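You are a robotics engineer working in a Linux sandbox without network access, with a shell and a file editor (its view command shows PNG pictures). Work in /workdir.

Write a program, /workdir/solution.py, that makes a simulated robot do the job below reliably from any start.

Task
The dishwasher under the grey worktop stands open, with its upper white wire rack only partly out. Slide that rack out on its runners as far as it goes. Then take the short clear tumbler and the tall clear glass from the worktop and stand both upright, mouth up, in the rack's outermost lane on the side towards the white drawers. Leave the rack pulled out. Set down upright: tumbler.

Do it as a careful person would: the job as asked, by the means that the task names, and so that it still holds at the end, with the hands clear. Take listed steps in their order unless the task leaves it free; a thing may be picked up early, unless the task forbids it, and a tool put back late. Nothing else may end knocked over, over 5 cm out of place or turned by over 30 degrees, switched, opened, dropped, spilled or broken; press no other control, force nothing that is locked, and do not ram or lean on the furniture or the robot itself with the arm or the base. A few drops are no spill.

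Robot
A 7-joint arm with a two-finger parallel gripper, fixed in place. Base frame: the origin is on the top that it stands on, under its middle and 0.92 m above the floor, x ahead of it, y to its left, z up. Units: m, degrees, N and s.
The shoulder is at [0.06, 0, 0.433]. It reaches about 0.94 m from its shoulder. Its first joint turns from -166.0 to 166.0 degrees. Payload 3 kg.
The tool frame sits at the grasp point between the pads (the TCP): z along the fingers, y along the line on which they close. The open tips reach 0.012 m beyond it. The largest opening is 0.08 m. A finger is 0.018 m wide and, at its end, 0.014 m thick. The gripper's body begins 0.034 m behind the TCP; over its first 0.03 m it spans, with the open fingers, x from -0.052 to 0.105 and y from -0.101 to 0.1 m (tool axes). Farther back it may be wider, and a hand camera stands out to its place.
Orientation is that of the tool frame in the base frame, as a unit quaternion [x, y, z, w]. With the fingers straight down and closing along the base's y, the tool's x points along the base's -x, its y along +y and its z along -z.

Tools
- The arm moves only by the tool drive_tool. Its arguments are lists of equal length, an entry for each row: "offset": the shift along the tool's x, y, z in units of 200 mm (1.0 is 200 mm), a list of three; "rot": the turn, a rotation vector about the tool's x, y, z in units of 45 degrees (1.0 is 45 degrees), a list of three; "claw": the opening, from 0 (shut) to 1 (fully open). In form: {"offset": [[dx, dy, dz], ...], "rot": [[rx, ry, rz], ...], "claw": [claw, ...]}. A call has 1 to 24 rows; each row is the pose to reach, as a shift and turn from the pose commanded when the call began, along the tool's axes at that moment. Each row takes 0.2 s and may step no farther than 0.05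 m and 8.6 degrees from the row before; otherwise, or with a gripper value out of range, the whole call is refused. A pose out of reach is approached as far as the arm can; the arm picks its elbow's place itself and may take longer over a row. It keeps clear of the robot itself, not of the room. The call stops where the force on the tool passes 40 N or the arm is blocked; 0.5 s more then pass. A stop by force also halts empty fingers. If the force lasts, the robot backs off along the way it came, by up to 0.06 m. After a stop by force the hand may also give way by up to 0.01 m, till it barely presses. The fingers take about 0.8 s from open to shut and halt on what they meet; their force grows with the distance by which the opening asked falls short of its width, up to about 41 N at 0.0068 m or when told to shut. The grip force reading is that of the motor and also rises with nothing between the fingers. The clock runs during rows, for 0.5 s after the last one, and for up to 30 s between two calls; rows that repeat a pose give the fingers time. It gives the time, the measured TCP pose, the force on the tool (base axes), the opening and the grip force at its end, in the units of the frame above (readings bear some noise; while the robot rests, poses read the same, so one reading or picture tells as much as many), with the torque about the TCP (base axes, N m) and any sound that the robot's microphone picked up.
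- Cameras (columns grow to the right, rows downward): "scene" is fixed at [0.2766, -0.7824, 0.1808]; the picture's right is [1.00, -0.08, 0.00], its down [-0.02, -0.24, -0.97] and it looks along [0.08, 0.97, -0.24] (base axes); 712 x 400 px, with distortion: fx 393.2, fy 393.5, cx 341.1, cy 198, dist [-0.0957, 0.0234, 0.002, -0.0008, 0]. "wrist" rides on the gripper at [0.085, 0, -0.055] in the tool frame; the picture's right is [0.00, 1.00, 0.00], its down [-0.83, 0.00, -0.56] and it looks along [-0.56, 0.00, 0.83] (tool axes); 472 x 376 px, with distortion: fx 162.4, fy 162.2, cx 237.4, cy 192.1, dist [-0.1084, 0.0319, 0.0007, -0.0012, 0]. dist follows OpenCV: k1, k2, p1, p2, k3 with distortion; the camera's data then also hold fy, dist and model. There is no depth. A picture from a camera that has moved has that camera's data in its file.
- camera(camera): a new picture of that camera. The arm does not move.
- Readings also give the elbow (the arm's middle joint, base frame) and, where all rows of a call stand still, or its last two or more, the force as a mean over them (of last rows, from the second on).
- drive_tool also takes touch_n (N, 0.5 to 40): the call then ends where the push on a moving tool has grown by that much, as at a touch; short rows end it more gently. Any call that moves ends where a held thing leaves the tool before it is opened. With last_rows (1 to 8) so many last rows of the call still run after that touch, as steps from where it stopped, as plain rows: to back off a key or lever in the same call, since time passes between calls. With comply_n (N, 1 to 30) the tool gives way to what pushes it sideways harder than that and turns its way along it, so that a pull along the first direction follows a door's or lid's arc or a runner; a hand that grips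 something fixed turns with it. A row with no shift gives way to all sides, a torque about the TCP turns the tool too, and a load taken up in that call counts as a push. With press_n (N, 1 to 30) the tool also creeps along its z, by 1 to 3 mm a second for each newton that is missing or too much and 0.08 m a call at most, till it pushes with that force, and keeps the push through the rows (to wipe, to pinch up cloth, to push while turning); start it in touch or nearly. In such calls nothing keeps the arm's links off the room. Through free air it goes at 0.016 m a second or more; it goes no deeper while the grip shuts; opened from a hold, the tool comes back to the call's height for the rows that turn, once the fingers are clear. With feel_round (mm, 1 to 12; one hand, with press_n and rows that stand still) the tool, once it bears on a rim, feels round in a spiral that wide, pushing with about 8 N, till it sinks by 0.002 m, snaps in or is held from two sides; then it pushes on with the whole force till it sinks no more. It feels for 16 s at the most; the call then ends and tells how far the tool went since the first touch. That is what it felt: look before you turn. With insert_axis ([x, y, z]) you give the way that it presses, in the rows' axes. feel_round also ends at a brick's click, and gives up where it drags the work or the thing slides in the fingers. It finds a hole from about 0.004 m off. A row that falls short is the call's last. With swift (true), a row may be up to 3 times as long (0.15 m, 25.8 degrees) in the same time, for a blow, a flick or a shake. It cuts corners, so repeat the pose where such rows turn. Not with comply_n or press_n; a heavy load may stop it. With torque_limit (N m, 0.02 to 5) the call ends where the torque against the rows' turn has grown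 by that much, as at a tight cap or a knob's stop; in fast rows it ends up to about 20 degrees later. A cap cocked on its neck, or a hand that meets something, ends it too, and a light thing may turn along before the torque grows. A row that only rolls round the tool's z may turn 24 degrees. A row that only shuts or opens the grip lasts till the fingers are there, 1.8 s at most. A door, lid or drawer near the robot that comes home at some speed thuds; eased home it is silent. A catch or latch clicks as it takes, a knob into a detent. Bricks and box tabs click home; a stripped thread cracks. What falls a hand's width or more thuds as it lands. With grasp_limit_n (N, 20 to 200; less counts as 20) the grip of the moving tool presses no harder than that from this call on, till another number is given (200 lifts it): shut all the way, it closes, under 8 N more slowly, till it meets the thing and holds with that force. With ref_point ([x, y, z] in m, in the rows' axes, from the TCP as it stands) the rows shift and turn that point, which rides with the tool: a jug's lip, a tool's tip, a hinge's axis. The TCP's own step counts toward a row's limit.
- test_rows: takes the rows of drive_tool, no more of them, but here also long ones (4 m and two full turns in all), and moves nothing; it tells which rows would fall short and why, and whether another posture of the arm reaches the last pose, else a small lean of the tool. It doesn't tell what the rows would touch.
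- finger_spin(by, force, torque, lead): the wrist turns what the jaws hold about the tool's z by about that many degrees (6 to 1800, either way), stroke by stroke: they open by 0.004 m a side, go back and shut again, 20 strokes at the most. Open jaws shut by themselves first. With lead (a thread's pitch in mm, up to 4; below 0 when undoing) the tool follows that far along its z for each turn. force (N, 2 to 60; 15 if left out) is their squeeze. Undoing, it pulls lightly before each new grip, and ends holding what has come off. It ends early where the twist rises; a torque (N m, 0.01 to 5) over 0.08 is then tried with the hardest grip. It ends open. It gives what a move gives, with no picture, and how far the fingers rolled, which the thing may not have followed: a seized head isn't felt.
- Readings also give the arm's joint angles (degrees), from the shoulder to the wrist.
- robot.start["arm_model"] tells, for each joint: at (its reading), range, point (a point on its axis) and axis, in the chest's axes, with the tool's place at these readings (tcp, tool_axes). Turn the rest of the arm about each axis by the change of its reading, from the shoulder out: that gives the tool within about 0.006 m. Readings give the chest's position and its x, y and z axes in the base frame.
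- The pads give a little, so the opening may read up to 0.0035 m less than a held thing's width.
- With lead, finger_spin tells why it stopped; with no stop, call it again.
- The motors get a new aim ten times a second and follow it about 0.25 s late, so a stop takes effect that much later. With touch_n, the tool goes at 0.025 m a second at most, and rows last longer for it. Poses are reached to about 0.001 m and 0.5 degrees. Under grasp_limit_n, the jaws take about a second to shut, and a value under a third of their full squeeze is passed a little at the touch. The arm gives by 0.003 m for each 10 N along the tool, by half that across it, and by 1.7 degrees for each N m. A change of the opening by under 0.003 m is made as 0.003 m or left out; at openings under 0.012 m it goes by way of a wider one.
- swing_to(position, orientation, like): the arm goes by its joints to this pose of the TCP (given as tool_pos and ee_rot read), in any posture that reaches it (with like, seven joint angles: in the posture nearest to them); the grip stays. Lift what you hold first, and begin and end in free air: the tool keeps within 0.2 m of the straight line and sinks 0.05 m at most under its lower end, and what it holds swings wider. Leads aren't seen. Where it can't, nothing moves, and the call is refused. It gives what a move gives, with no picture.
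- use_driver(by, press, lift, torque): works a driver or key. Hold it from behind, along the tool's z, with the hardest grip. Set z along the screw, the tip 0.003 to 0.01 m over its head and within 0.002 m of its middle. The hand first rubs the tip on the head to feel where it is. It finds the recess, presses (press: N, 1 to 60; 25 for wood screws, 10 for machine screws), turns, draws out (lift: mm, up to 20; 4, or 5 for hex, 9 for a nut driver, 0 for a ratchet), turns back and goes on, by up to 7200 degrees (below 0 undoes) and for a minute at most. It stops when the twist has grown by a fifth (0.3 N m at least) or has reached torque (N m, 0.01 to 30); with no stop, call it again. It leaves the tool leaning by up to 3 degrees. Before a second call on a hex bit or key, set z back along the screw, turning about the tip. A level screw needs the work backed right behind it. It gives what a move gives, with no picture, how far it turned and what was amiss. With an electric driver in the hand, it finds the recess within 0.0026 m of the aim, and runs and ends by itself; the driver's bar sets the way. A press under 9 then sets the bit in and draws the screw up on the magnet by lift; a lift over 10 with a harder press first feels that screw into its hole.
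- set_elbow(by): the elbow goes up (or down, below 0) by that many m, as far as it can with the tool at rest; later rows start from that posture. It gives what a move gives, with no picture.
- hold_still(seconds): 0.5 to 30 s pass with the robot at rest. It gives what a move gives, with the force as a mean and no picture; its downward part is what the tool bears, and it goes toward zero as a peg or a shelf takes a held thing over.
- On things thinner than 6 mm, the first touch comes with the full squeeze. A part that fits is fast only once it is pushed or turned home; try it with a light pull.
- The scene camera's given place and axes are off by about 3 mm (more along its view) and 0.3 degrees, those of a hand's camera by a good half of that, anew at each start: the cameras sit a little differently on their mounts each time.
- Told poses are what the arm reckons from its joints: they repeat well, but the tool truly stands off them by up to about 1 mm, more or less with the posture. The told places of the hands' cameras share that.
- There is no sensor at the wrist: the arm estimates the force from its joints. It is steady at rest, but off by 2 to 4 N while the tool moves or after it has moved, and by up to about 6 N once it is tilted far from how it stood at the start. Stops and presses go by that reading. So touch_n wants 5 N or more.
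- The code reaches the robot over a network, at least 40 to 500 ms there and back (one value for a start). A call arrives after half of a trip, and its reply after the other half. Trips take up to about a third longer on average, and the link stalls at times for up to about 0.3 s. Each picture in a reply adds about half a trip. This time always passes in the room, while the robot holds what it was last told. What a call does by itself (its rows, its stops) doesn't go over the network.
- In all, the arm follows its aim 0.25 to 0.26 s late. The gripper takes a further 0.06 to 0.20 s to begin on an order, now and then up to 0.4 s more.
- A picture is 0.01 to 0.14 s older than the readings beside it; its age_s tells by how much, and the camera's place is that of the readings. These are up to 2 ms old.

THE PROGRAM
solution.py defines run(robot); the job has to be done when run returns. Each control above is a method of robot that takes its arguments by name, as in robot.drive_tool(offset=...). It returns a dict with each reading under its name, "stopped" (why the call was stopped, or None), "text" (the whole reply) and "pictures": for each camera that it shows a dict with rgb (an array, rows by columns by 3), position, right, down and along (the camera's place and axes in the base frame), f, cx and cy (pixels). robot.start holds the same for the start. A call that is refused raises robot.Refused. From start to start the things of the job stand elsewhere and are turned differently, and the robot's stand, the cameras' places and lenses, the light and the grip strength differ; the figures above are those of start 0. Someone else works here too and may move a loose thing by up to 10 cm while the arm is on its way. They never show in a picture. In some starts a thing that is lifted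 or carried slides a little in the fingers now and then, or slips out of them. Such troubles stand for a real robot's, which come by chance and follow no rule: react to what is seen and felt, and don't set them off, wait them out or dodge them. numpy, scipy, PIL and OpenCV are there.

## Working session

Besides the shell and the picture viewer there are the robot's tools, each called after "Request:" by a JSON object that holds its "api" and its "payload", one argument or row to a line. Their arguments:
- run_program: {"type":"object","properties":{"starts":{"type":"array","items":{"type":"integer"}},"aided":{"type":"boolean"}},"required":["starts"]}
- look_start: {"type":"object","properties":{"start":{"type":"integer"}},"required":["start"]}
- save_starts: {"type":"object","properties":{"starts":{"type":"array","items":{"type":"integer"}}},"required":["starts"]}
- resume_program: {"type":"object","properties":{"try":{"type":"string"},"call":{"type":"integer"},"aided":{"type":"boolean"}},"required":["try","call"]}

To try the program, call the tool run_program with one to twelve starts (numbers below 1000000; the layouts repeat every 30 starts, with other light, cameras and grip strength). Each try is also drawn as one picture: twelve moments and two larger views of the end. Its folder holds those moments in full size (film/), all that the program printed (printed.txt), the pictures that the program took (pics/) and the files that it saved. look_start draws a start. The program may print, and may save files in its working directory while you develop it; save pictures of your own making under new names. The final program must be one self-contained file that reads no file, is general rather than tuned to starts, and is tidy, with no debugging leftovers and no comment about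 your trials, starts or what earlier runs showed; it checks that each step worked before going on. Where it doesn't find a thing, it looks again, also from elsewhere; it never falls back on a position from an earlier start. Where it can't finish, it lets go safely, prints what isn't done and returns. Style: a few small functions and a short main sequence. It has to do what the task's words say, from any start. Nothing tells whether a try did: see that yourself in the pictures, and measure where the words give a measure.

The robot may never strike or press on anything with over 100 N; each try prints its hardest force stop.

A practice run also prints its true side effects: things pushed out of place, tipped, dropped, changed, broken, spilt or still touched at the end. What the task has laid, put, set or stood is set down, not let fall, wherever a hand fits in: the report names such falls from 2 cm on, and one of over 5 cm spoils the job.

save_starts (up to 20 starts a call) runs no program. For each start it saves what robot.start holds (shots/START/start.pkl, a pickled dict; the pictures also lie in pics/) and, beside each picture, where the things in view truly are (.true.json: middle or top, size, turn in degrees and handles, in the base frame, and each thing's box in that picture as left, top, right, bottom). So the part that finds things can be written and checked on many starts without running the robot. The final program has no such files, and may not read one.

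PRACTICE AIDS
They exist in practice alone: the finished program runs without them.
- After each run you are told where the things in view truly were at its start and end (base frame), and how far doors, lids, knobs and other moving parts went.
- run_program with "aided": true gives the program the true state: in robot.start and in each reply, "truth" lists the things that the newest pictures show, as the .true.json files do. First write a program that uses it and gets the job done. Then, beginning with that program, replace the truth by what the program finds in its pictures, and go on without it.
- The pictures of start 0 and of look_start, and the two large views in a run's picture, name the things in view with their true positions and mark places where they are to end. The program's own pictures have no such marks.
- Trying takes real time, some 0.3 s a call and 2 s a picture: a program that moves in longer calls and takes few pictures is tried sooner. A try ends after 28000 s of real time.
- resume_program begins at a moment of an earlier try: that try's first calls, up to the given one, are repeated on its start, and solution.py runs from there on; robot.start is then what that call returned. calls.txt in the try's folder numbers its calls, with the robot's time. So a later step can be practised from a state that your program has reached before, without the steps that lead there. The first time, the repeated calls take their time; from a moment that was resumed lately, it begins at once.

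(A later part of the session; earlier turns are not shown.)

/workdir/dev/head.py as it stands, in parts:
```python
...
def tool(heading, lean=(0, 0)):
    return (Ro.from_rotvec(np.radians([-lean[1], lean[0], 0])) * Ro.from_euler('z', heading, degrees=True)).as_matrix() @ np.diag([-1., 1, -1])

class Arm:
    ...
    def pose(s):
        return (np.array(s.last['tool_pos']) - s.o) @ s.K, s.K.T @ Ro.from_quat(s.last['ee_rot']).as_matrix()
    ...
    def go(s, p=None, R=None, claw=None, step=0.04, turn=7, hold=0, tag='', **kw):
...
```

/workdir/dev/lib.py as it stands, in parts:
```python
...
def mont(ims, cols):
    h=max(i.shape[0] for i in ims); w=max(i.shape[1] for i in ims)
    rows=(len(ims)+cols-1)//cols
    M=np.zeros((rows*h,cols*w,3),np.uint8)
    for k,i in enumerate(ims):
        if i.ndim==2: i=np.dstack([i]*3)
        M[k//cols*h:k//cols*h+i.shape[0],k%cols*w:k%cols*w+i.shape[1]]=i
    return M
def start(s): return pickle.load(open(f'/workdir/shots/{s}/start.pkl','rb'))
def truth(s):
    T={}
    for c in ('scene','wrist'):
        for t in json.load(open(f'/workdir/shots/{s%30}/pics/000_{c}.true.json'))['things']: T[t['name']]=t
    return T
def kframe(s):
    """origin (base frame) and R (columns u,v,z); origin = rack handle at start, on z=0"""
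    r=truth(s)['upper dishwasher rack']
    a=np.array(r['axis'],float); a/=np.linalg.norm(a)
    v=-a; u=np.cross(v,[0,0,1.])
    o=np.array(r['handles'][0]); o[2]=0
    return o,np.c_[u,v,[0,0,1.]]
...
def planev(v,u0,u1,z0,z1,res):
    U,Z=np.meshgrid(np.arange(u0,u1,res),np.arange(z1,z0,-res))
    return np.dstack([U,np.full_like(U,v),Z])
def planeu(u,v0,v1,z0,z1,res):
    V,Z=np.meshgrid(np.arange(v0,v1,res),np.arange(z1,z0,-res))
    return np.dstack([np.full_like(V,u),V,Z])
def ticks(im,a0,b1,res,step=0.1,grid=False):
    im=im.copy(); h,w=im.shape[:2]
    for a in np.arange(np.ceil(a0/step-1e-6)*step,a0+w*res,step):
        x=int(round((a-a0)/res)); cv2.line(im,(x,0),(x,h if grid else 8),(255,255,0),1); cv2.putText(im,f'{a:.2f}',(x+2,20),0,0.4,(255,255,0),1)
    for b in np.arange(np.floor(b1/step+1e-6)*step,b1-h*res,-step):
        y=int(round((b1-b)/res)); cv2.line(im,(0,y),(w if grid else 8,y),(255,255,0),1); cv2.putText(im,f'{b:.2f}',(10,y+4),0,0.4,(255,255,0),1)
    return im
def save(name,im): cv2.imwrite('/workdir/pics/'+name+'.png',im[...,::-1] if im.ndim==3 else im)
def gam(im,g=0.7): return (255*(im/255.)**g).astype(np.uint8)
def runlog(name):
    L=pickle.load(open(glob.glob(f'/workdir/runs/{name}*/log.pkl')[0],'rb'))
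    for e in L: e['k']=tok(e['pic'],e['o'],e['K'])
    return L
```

```bash
cd /workdir; cat > dev/probe_body.py <<'E'

def run(robot):
    L=pickle.load(open('/workdir/runs/007_start16/log.pkl','rb'))
    a = Arm(robot, L[0]['o'], L[0]['K']); a.claw=0
    a.show=lambda tag='': None
    R=tool(0)
    for u,v in [(-0.192,-0.19),(-0.186,-0.19),(-0.180,-0.19),(-0.192,-0.18),(-0.186,-0.18),(-0.198,-0.18),(-0.192,-0.20),(-0.192,-0.21),(-0.192,-0.22),(-0.186,-0.21)]:
        a.go([u,v,-0.085],R,step=0.01); a.go([u,v,-0.09],R,hold=2)
        f0=np.array(a.last['wrist_force'])@a.K
        out=[]
        for k in range(4):
            a.go([u,v,-0.23],R,step=0.01,touch_n=8)
            f=np.array(a.last['wrist_force'])@a.K-f0
            out.append((a.pose()[0]-[0,0,0.125],f.round(1)))
            if np.linalg.norm(f)>5 or not a.last['stopped']: break
        print(u,v,a.last['grip_width'],*out)
        p=a.pose()[0]; a.go([p[0],p[1],-0.085],R,step=0.015)
E
cat dev/head.py dev/probe_body.py > solution.py; cp runs/007_start16/log.pkl /tmp/l16.pkl
```

```text
(no output)
```

Request:
{"api": "resume_program", "payload": {
  "try": "007_start16",
  "call": 100,
  "aided": true
}}

```text
start 16: the program ran to its end; ended at 263 s after 70 calls; force stops 0; side effects: highball glass is still touched; picture: runs/008_start16/film.png
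truly, at the start (base frame, m): upper dishwasher rack middle [-0.028, 0.442, -0.32], slid to 0.18 (shut 0.0, open 0.44); plain tumbler middle [-0.107, 0.401, 0.05], turned -178.0 degrees; tall glass middle [-0.014, 0.408, 0.075], turned 75.0 degrees; dishwasher water valve middle [0.303, 0.728, 0.109], turned to 180.0 degrees (shut 0.0, open 180.0)
truly, at the end (base frame, m): upper dishwasher rack middle [0.232, 0.442, -0.32], slid to 0.44 (shut 0.0, open 0.44); plain tumbler middle [0.307, 0.251, -0.296], turned -132.0 degrees; upper rack glass lane top [0.23, 0.252, -0.346], turned 90.0 degrees; tall glass middle [0.411, 0.252, -0.133], turned 74.0 degrees; upper spray arm middle [0.23, 0.443, -0.378], turned to 0.0 degrees (shut 0.0, open 360.0)
truly, parts that move: upper dishwasher rack slides from 0 (shut) to 440 (open) mm: 180 at the start, 180 to 440 on the way, 440 at the end; dishwasher water valve turns from 0 (shut) to 180 (open) degrees: 180 at the start, 180 to 180 on the way, 180 at the end; upper spray arm turns from 0 (shut) to 360 (open) degrees: 0 at the start, 0 to 0 on the way, 0 at the end; detergent flap turns from 0 (shut) to 100 (open) degrees: -0 at the start, -0 to -0 on the way, -0 at the end; dishwasher door turns from 0 (shut) to 88 (open) degrees: 49 at the start, 49 to 49 on the way, 49 at the end; bottle pull-out drawer slides from 0 (shut) to 420 (open) mm: 0 at the start, 0 to 0 on the way, 0 at the end
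.225 ]), array([ 0.6, -0.4,  0.1]))
-0.186 -0.19 0.0634 (array([-0.1857, -0.1911, -0.346 ]), array([-1.9, -1.6,  2.2])) (array([-0.1857, -0.191 , -0.346 ]), array([-1.2, -2.4,  2.6])) (array([-0.1857, -0.1911, -0.346 ]), array([-1.1, -1.2,  0.6])) (array([-0.1857, -0.1916, -0.3461]), array([-1.7,  0.3, 10.4]))
-0.18 -0.19 0.0634 (array([-0.1802, -0.19  , -0.2582]), array([ 0.4,  1. , -0.1])) (array([-0.1798, -0.1908, -0.2584]), array([0.5, 0.4, 1.3])) (array([-0.1798, -0.1905, -0.2584]), array([ 0.2, -0.8,  0.3])) (array([-0.1803, -0.1905, -0.2585]), array([-0.9,  2.1,  5.8]))
-0.192 -0.18 0.0634 (array([-0.1914, -0.1804, -0.2254]), array([ 0.6, -0.6, -0.2])) (array([-0.1908, -0.1809, -0.2254]), array([ 0. , -0.8, -0.2])) (array([-0.1912, -0.1801, -0.2256]), array([ 1.4,  0. , -0.1])) (array([-0.1913, -0.1801, -0.2257]), array([ 0.9,  0.5, -0.9]))
-0.186 -0.18 0.0634 (array([-0.1865, -0.1815, -0.3462]), array([ 0.3,  0. , -0.2])) (array([-0.1857, -0.1814, -0.3462]), array([-0.3, -0.2, -0.6])) (array([-0.1858, -0.1815, -0.3462]), array([ 0.4, -0.5, -1.4])) (array([-0.1859, -0.1816, -0.3464]), array([ 0.2, -0.3, -1.2]))
-0.198 -0.18 0.0634 (array([-0.1984, -0.1803, -0.2256]), array([-0.9,  0.9,  0.8])) (array([-0.1977, -0.1806, -0.2258]), array([-0.8,  0.8,  0.2])) (array([-0.1979, -0.1803, -0.2259]), array([-1.3,  0.2,  2.1])) (array([-0.1982, -0.1808, -0.2259]), array([-0.6, -0.4, -0.1]))
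-0.192 -0.2 0.0634 (array([-0.1919, -0.1998, -0.2266]), array([0.1, 0.3, 1. ])) (array([-0.1915, -0.2001, -0.2267]), array([0.2, 0.1, 0.6])) (array([-0.1916, -0.1998, -0.2269]), array([1.3, 1.1, 0.8])) (array([-0.1911, -0.2003, -0.227 ]), array([0.6, 1. , 1.2]))
-0.192 -0.21 0.0634 (array([-0.1915, -0.2101, -0.227 ]), array([ 0.8, -0.3, -0.2])) (array([-0.1911, -0.2103, -0.2272]), array([-0.9, -0.2, -0.2])) (array([-0.1909, -0.2104, -0.2274]), array([ 0.1, -1.1, -1.5])) (array([-0.1909, -0.2103, -0.2275]), array([ 0. , -0.2,  1.2]))
-0.192 -0.22 0.0634 (array([-0.1918, -0.221 , -0.346 ]), array([-0.2, -1.3,  0.7])) (array([-0.1923, -0.2202, -0.3462]), array([-0.3, -0.8, -0.8])) (array([-0.1912, -0.2215, -0.346 ]), array([-0.3,  0.6, -0.8])) (array([-0.1916, -0.2208, -0.3463]), array([ 0.8, -0.2, -0.8]))
-0.186 -0.21 0.0634 (array([-0.1859, -0.2099, -0.228 ]), array([-0.3,  0.1,  1. ])) (array([-0.1856, -0.2103, -0.2282]), array([ 0.6,  0.1, -0.2])) (array([-0.1855, -0.2103, -0.2283]), array([0.4, 0.1, 0.7])) (array([-0.1854, -0.2103, -0.2288]), array([-0.4,  0.1,  0.8]))
```

```bash
cd /workdir; cat runs/008_start16/printed.txt | head -2 | cut -c1-300; grep -n camera runs/007_start16/calls.txt | head -5
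cat > dev/probe_body.py <<'E'

def run(robot):
    L=pickle.load(open('/tmp/l16.pkl','rb')) if False else pickle.load(open('/workdir/runs/007_start16/log.pkl','rb'))
    a = Arm(robot, L[0]['o'], L[0]['K']); a.claw=0
    a.show=lambda tag='': None
    R=tool(0)
    a.go([-0.19,-0.16,-0.12],R,hold=3)
    f=open('probe.txt','w')
    for edge,side,zt,zb in ((-0.228,-1,-0.212,-0.24),(-0.221,-1,-0.212,-0.24),(-0.215,-1,-0.212,-0.24),(-0.155,1,-0.245,-0.275),(-0.149,1,-0.245,-0.275)):
        u=edge-side*0.009; out=[]
        p=a.pose()[0]; a.go([p[0],p[1],-0.17],R); a.go([u,-0.225,-0.17],R)
        for v in np.arange(-0.225,-0.06,0.005):
            a.go([u,v,zt+0.012],R,step=0.02,hold=1)
            a.go([u,v,zb+0.012],R,step=0.01,touch_n=8)
            p=a.pose()[0]
            out.append('%d'%round(-1000*(p[2]-0.012)) if a.last['stopped'] else '  .')
            a.go([p[0],p[1],zt+0.012],R,step=0.02)
        print(edge,*out,file=f,flush=True)
    print('\n'*3000)
E
cat dev/head.py dev/probe_body.py > solution.py
```

```text
-0.192 -0.19 0.0634 (array([-0.1914, -0.1902, -0.2246]), array([0.5, 0.6, 0. ])) (array([-0.1918, -0.1905, -0.2248]), array([-0.7, -0.3, -1.1])) (array([-0.1918, -0.1901, -0.2249]), array([-0.3,  0.6,  0.9])) (array([-0.1914, -0.1903, -0.225 ]), array([ 0.6, -0.4,  0.1]))
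-0.186 -0.19 0.0634 (array([-0.1857, -0.1911, -0.346 ]), array([-1.9, -1.6,  2.2])) (array([-0.1857, -0.191 , -0.346 ]), array([-1.2, -2.4,  2.6])) (array([-0.1857, -0.1911, -0.346 ]), array([-1.1, -1.2,  0.6])) (array([-0.1857, -0.1916, -0.3461]), array([-1.7,  0.3, 10.4]))
3:3 5.2 s camera
6:6 9.0 s camera
26:26 44.0 s camera
30:30 50.3 s camera
32:32 53.6 s camera
```

Request:
{"api": "resume_program", "payload": {
  "try": "007_start16",
  "call": 26,
  "aided": true
}}

```text
start 16: the program ran to its end; ended at 706 s after 506 calls; force stops 21, the hardest at 40 N; side effects: none; picture: runs/009_start16/film.png
truly, at the start (base frame, m): upper dishwasher rack middle [-0.028, 0.442, -0.32], slid to 0.18 (shut 0.0, open 0.44); plain tumbler middle [-0.107, 0.401, 0.05], turned -178.0 degrees; tall glass middle [-0.014, 0.408, 0.075], turned 75.0 degrees; dishwasher water valve middle [0.303, 0.728, 0.109], turned to 180.0 degrees (shut 0.0, open 180.0)
truly, at the end (base frame, m): upper dishwasher rack middle [0.232, 0.442, -0.32], slid to 0.44 (shut 0.0, open 0.44); plain tumbler middle [-0.107, 0.401, 0.05], turned -178.0 degrees; upper rack glass lane top [0.23, 0.252, -0.346], turned 90.0 degrees; tall glass middle [-0.014, 0.408, 0.075], turned 75.0 degrees; upper spray arm middle [0.23, 0.443, -0.378], turned to 0.0 degrees (shut 0.0, open 360.0); detergent flap middle [0.275, 0.474, -0.528], turned to -0.0 degrees (shut 0.0, open 100.0); dishwasher door middle [0.322, 0.444, -0.55], turned to 49.0 degrees (shut 0.0, open 88.0)
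truly, parts that move: upper dishwasher rack slides from 0 (shut) to 440 (open) mm: 180 at the start, 180 to 440 on the way, 440 at the end; dishwasher water valve turns from 0 (shut) to 180 (open) degrees: 180 at the start, 180 to 180 on the way, 180 at the end; upper spray arm turns from 0 (shut) to 360 (open) degrees: 0 at the start, 0 to 0 on the way, 0 at the end; detergent flap turns from 0 (shut) to 100 (open) degrees: -0 at the start, -0 to -0 on the way, -0 at the end; dishwasher door turns from 0 (shut) to 88 (open) degrees: 49 at the start, 49 to 49 on the way, 49 at the end; bottle pull-out drawer slides from 0 (shut) to 420 (open) mm: 0 at the start, 0 to 0 on the way, 0 at the end
```

```bash
cd /workdir; d=$(ls -d runs/009*); python3 -c "
import numpy as np
print('      ',*['%3d'%round(-1000*v) for v in np.arange(-0.225,-0.06,0.005)])"; cat $d/probe.txt
```

```text
       225 220 215 210 205 200 195 190 185 180 175 170 165 160 155 150 145 140 135 130 125 120 115 110 105 100  95  90  85  80  75  70  65
-0.228 224 224 225   . 224 224 224 224 224 224   .   .   .   .   .   .   .   . 225 224 224 224 224 224   .   . 224 224 224 224 224 224   .
-0.221 224 224 224 225 224 224 224 224 224 224   .   .   .   .   .   .   .   . 224 224 224 224 224 224   .   . 224 224 224 224 224 224   .
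-0.215   .   .   .   .   .   .   .   .   .   .   .   .   .   .   .   .   .   .   .   .   .   .   .   .   .   .   .   .   .   .   .   .   .
-0.155 258 257 258 258 258 257 258 258 257 258 258 258 257 258 258 258 258 258 258 258 258 258 258 258 258 257 258 258 258 258 258 258 258
-0.149 258 257 258 258 258 257 258 257 258 257 258 258 258 258 258 258 258 258 258 258 258 258 258 258 258 258 258 258 258 258 258 258 258
```

```bash
cd /workdir/dev; cat > k8.py <<'E'
from lib import *
print(set(round(truth(s)['upper dishwasher rack']['now'],3) for s in range(30)))
ims=[]
for r in ('007_start21','007_start18'):
    L=runlog(r)
    ims+=[gam(e['pic']['rgb']) for e in L if e['tag'] in ('rack0','rack1','survey') and e['cam']=='wrist']
save('a',mont(ims,3))
E
python3 k8.py
```

```text
{0.18}
```

View /workdir/pics/a.png

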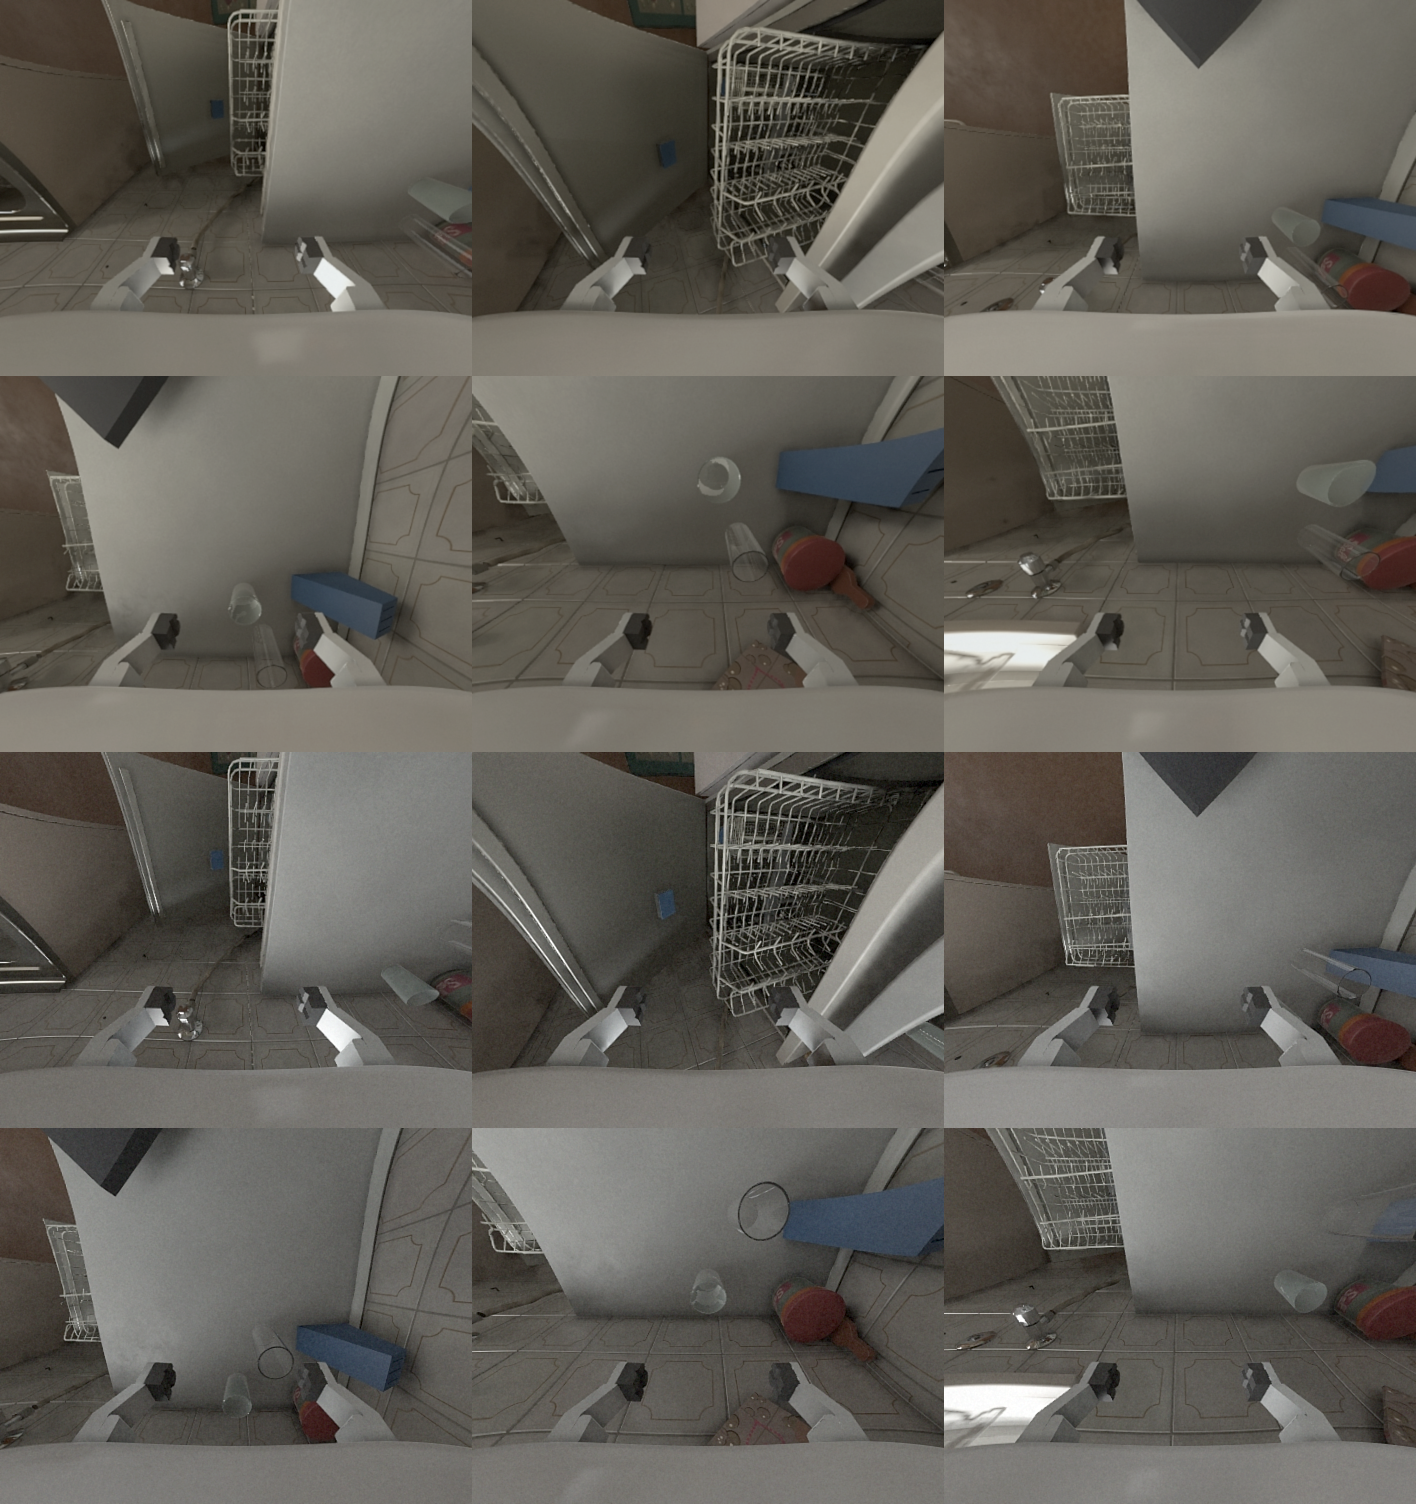

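```bash
cd /workdir/dev; cat > vis.py <<'E'
import cv2
import numpy as np


def hand_mask(view):
    pass


class View:
    """A picture with its camera's place and axes in some frame."""

    def __init__(self, picture, on_hand, origin=(0, 0, 0), axes=np.eye(3)):
        self.picture, self.on_hand = picture, on_hand
        self.position = (np.array(picture['position']) - origin) @ axes
        self.axes = np.array([picture[k] for k in ('right', 'down', 'along')]) @ axes
        self.rgb = picture['rgb'].astype(np.float32)
        self.light = np.log(self.rgb.mean(2) + 12)
        self.maps = {}

    def project(self, points):
        c = self.picture
        d = (points - self.position) @ self.axes.T
        z = np.maximum(d[..., 2], 1e-3)
        x, y = np.clip(d[..., 0] / z, -3, 3), np.clip(d[..., 1] / z, -3, 3)
        k1, k2, p1, p2, k3 = c['dist']
        r2 = x * x + y * y
        gain = 1 + r2 * (k1 + r2 * (k2 + r2 * k3))
        col = c['cx'] + c['f'] * (x * gain + 2 * p1 * x * y + p2 * (r2 + 2 * x * x))
        row = c['cy'] + c['fy'] * (y * gain + p1 * (r2 + 2 * y * y) + 2 * p2 * x * y)
        return np.stack([col, row], -1).astype(np.float32)

    def sample(self, image, pixels):
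        flat = pixels.reshape(-1, 2)
        padded = np.resize(flat, (-(-len(flat) // 1000), 1000, 2))
        values = cv2.remap(image, padded, None, cv2.INTER_LINEAR)
        return values.reshape(-1, image.shape[2])[:len(flat)].reshape(*pixels.shape[:-1], -1)

    def ridge(self, sigma):
        if ('r', sigma) not in self.maps:
            s = cv2.GaussianBlur(self.light, (0, 0), sigma)
            xx, yy, xy = (cv2.Sobel(s, -1, a, b, ksize=3) * sigma ** 2 / 4 for a, b in ((2, 0), (0, 2), (1, 1)))
            self.maps['r', sigma] = np.dstack([xx, yy, xy, np.ones_like(s)])
        return self.maps['r', sigma]

    def wire(self, points, ways, sigma):
        px = self.project(points)
        t = self.project(points + 0.002 * ways) - px
        t /= np.linalg.norm(t, axis=-1, keepdims=True) + 1e-9
        m = self.sample(self.ridge(sigma), px)
        tx, ty = t[..., 0], t[..., 1]
        across = m[..., 0] * ty * ty + m[..., 1] * tx * tx - 2 * m[..., 2] * tx * ty
        return np.tanh(-across / 0.15), m[..., 3]
E
cat > k9.py <<'E'
from lib import *
from vis import *
V=[]
for r in sorted(glob.glob('/workdir/runs/00[457]_*')):
    for e in runlog(os.path.basename(r)):
        if e['cam']!='wrist': continue
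        if e['tag'].startswith(('rack','check')) or r.endswith('start4'):
            rk=[t for t in e['truth'] if t['name']=='upper dishwasher rack']
            if not rk: continue
            o=e['o']-e['K'][:,1]*(rk[0]['now']-0.18)
            V.append((View(e['pic'],True,o,e['K']),rk[0]['now'],e['tag'],e['pose'][0]))
print(len(V)); print(set((t,round(n,2),tuple(p.round(2))) for v,n,t,p in V if 'check' not in t))
pickle.dump(V,open('rackviews.pkl','wb'))
def vote(P,way,VV):
    S=0;W=0
    for v,n,t,p in VV:
        s,w=v.wire(P,np.array(way),1.0); S=S+(s*w).sum(0); W=W+w.sum(0)
    return S/(W+0.1*W.max())
near=[x for x in V if x[3][2]<0.1]
import random; random.seed(0)
near=[x for x in near if 'check' not in x[2]]+random.sample([x for x in near if 'check' in x[2]],8)
print(len(near))
res=0.001
A=vote(np.array([planev(v,-0.28,0.26,-0.38,-0.14,res) for v in np.linspace(0.04,0.13,6)]),[0,1,0],near)
B=vote(np.array([planeu(u,-0.04,0.30,-0.38,-0.14,res) for u in np.linspace(-0.21,0.0,10)]),[1,0,0],near)
f=lambda A:np.dstack([np.clip(A*400,0,255).astype(np.uint8)]*3)
up=lambda A:cv2.resize(f(A),None,fx=3,fy=3,interpolation=cv2.INTER_CUBIC)
save('a',mont([ticks(up(A),-0.28,-0.14,res/3,0.05),ticks(up(B),-0.04,-0.14,res/3,0.05)],1))
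from scipy.ndimage import maximum_filter
for M,a0 in ((A,-0.28),(B,-0.04)):
    i,j=np.nonzero((M==maximum_filter(M,9))&(M>0.4))
    print([(round(a0+b*res,3),round(-0.14-a*res,3),round(float(M[a,b]),2)) for b,a in sorted(zip(j.tolist(),i.tolist()))])
E
time python3 k9.py | sed 's/np.float64//g'
```

```text
59
{('', 0.44, ((-0.12), (-0.26), (-0.26))), ('rack0', 0.18, ((0.0), (-0.1), (0.25))), ('', 0.18, ((-0.13), (-0.03), (-0.2))), ('rack1', 0.18, ((-0.1), (-0.1), (-0.05))), ('rack3', 0.44, ((-0.08), (-0.16), (-0.06))), ('', 0.44, ((-0.19), (-0.15), (-0.1))), ('rack0', 0.18, ((0.02), (0.02), (0.27))), ('rack3', 0.44, ((-0.12), (-0.16), (-0.1))), ('rack1', 0.18, ((-0.08), (-0.1), (-0.05))), ('', 0.44, ((-0.1), (-0.15), (-0.08))), ('', 0.18, ((-0.13), (0.0), (-0.25))), ('rack2', 0.18, ((-0.11), (-0.03), (-0.2))), ('', 0.18, ((-0.12), (-0.08), (-0.12))), ('', 0.18, ((-0.05), (-0.12), (0.0))), ('', 0.44, ((-0.12), (-0.26), (-0.18))), ('', 0.44, ((-0.19), (-0.18), (-0.17))), ('', 0.18, ((-0.05), (-0.15), (0.25))), ('', 0.44, ((-0.19), (-0.08), (-0.15)))}
41
[(-0.236, -0.228, 0.4), (-0.233, -0.28, 0.4), (-0.205, -0.35, 0.51), (-0.15, -0.35, 0.41), (-0.145, -0.342, 0.44), (-0.094, -0.349, 0.67), (-0.05, -0.345, 0.62), (0.017, -0.196, 0.56), (0.017, -0.35, 0.64), (0.056, -0.341, 0.52), (0.126, -0.348, 0.56)]
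[(-0.007, -0.27, 0.44), (-0.001, -0.254, 0.44), (0.003, -0.296, 0.47), (0.029, -0.355, 0.48), (0.058, -0.351, 0.41), (0.087, -0.351, 0.48), (0.115, -0.35, 0.47), (0.144, -0.351, 0.48), (0.173, -0.351, 0.46), (0.202, -0.352, 0.4), (0.231, -0.351, 0.42), (0.26, -0.352, 0.48), (0.289, -0.353, 0.4)]
real	0m8.149s
user	0m7.469s
sys	0m1.084s
```

View /workdir/pics/a.png

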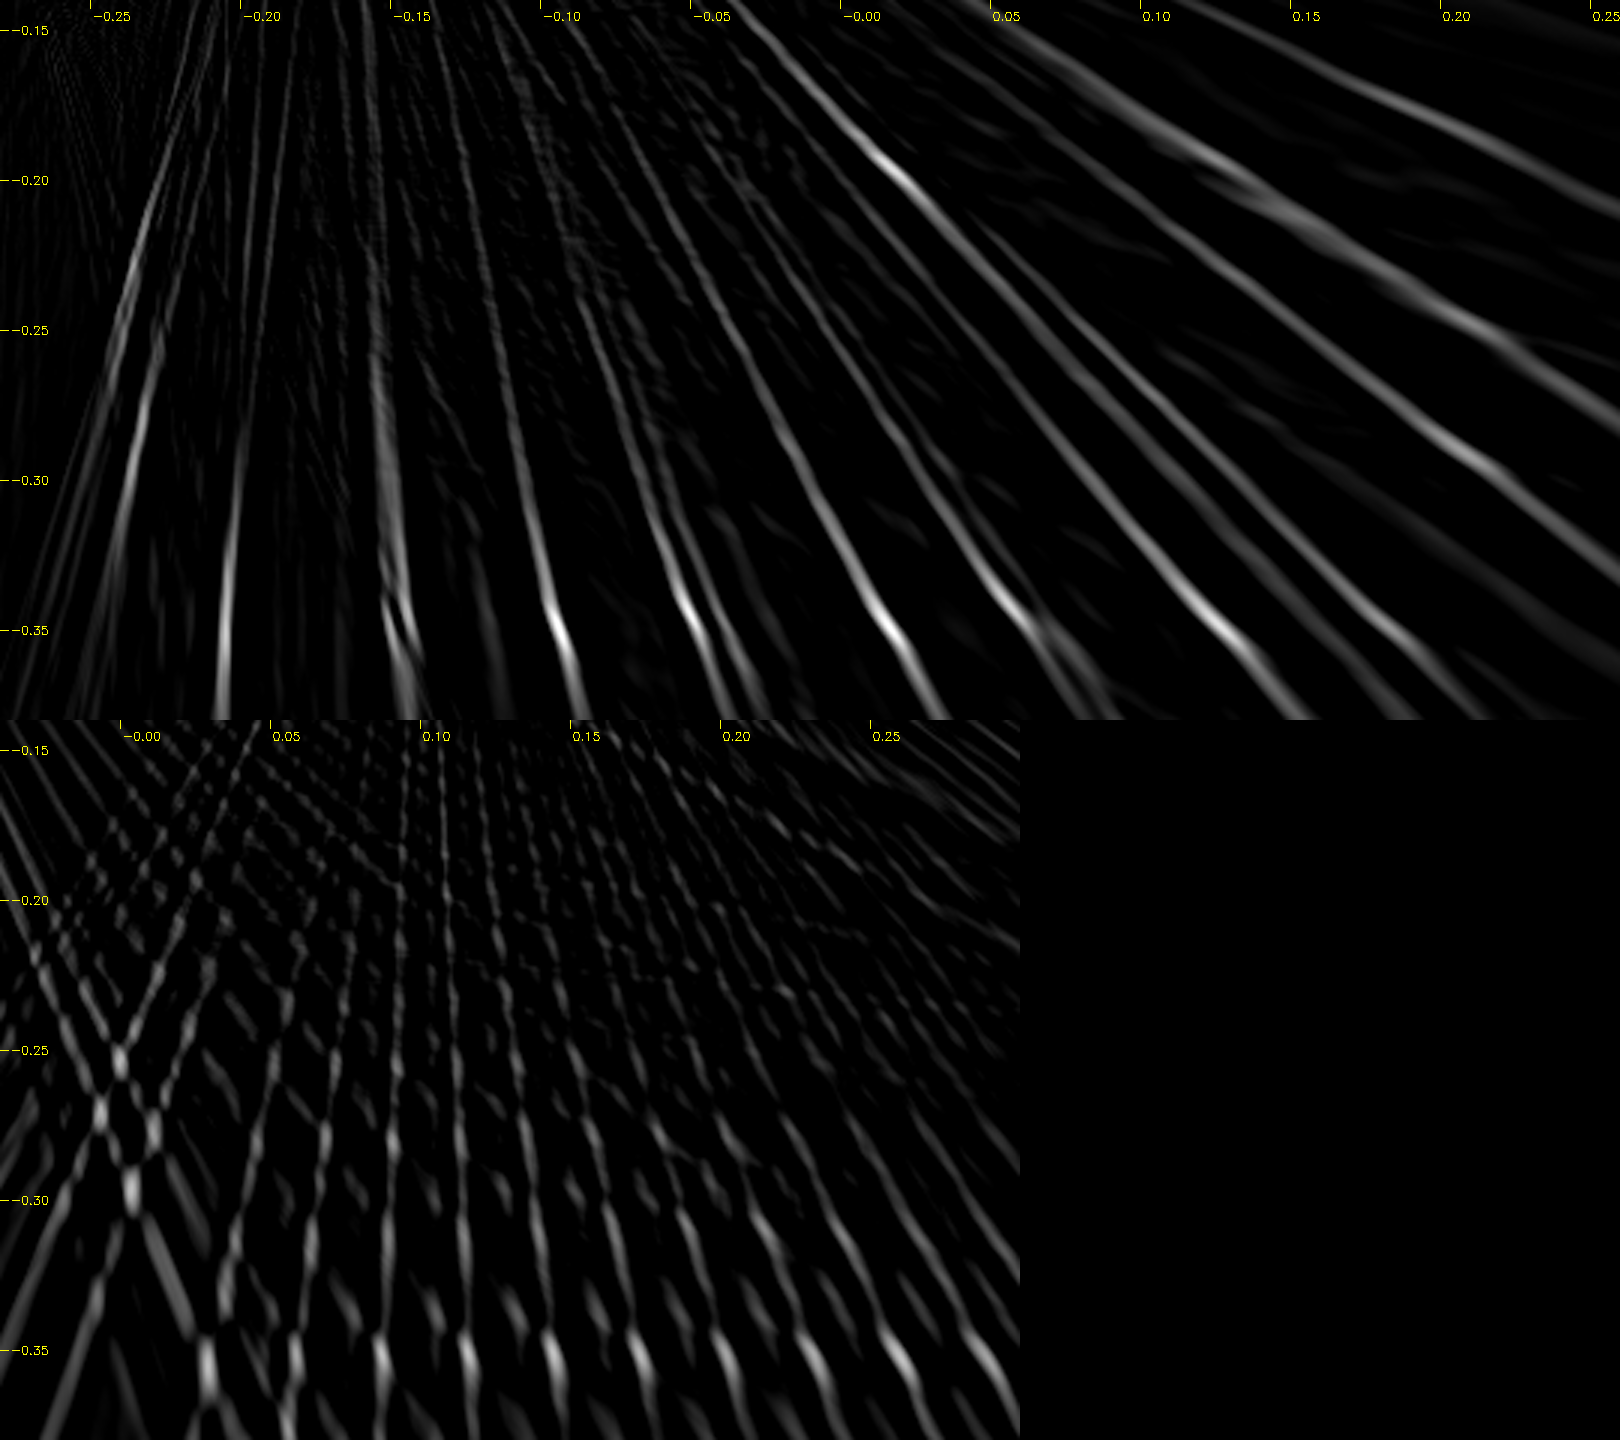

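```bash
cd /workdir/dev; cat > k10.py <<'E'
from lib import *
from vis import *
V=[x for x in pickle.load(open('rackviews.pkl','rb')) if 'check' not in x[2]]
W=[x[0] for x in V]
S=[View(start(s)['pictures']['scene'],False,*kframe(s)) for s in range(30)]
segs=[((-0.22,-0.001,-0.254),(0.2,-0.001,-0.254)),((-0.21,0.003,-0.296),(0.19,0.003,-0.296))]
segs+=[((u,0.03,z),(u,0.12,z)) for u,z in ((-0.236,-0.228),(-0.241,-0.254),(-0.235,-0.296),(0.215,-0.297),(0.221,-0.254),(0.017,-0.196),(-0.145,-0.342),(-0.05,-0.345),(0.056,-0.341))]
segs+=[((u,0.03,-0.349),(u,0.12,-0.349)) for u in -0.205+0.0555*np.arange(8)]
segs+=[((-0.2,v,-0.351),(0.1,v,-0.351)) for v in 0.029+0.0288*np.arange(3)]
segs+=[((u,0.002,-0.26),(u,0.008,-0.32)) for u in -0.205+0.0555*np.arange(8)]
g=np.arange(-0.007,0.0071,0.0005); A,B=np.meshgrid(g,g)
for a,b in segs:
    a,b=np.array(a),np.array(b); w=(b-a)/np.linalg.norm(b-a); ax=[i for i in range(3) if i!=np.abs(w).argmax()]
    D=np.zeros(A.shape+(3,)); D[...,ax[0]]=A; D[...,ax[1]]=B
    P=np.linspace(a,b,12)[:,None,None]+D
    r=[]
    for VV in (W,S):
        s=0;n=0
        for v in VV: x,m=v.wire(P,w,1.0); s=s+(x*m).sum(0); n=n+m.sum(0)
        r.append(s/(n+1))
    T=r[0]+r[1]; i=np.unravel_index(T.argmax(),T.shape)
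    print((a+D[i]).round(4),'ax',np.abs(w).argmax(),round(r[0][i],2),round(r[1][i],2))
ims=[]
for v in (S[0],S[7],W[-1],W[-2]):
    k=2; im=cv2.resize(gam(v.picture['rgb']),None,fx=k,fy=k,interpolation=cv2.INTER_CUBIC)
    for a,b in segs:
        for p in v.project(np.linspace(a,b,12)): cv2.circle(im,tuple(int(round(x)) for x in (p+.5)*k-.5),1,(255,0,0),-1)
    c=v.project(np.array([-0.05,0.05,-0.3]))*k; x0=int(np.clip(c[0]-350,0,im.shape[1]-700)); y0=int(np.clip(c[1]-250,0,im.shape[0]-500))
    ims.append(im[y0:y0+500,x0:x0+700])
save('a',mont(ims,2))
E
time python3 k10.py
```

```text
[-0.22  -0.001 -0.25 ] ax 0 0.52 0.46
[-0.21    0.003  -0.2925] ax 0 0.45 0.46
[-0.2365  0.03   -0.229 ] ax 1 0.44 0.49
[-0.2415  0.03   -0.247 ] ax 1 0.3 0.41
[-0.2365  0.03   -0.296 ] ax 1 0.46 0.53
[ 0.2145  0.03   -0.294 ] ax 1 0.33 0.24
[ 0.2205  0.03   -0.253 ] ax 1 0.29 0.24
[ 0.021   0.03   -0.1995] ax 1 0.55 0.49
[-0.145  0.03  -0.342] ax 1 0.52 0.24
[-0.0505  0.03   -0.344 ] ax 1 0.58 0.26
[ 0.0595  0.03   -0.345 ] ax 1 0.44 0.26
[-0.2055  0.03   -0.352 ] ax 1 0.56 0.35
[-0.145  0.03  -0.342] ax 1 0.52 0.24
[-0.094  0.03  -0.35 ] ax 1 0.69 0.43
[-0.0375  0.03   -0.3505] ax 1 0.31 0.23
[ 0.017  0.03  -0.35 ] ax 1 0.62 0.4
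[ 0.0745  0.03   -0.353 ] ax 1 0.2 0.27
[ 0.1285  0.03   -0.35  ] ax 1 0.58 0.24
[ 0.184  0.03  -0.35 ] ax 1 0.41 0.28
[-0.2     0.0285 -0.35  ] ax 0 0.41 0.36
[-0.2     0.0578 -0.349 ] ax 0 0.4 0.23
[-0.2     0.0861 -0.3485] ax 0 0.43 0.35
[-0.2055  0.001  -0.26  ] ax 2 0.3 0.35
[-0.15 -0.   -0.26] ax 2 0.38 0.42
[-0.094   0.0005 -0.26  ] ax 2 0.32 0.42
[-0.0385 -0.     -0.26  ] ax 2 0.36 0.36
[ 0.0175  0.0005 -0.26  ] ax 2 0.33 0.34
[ 0.0735  0.001  -0.26  ] ax 2 0.32 0.34
[ 0.129  0.001 -0.26 ] ax 2 0.36 0.32
[ 0.1855  0.0005 -0.26  ] ax 2 0.21 0.34
real	0m2.894s
user	0m2.434s
sys	0m0.513s
```

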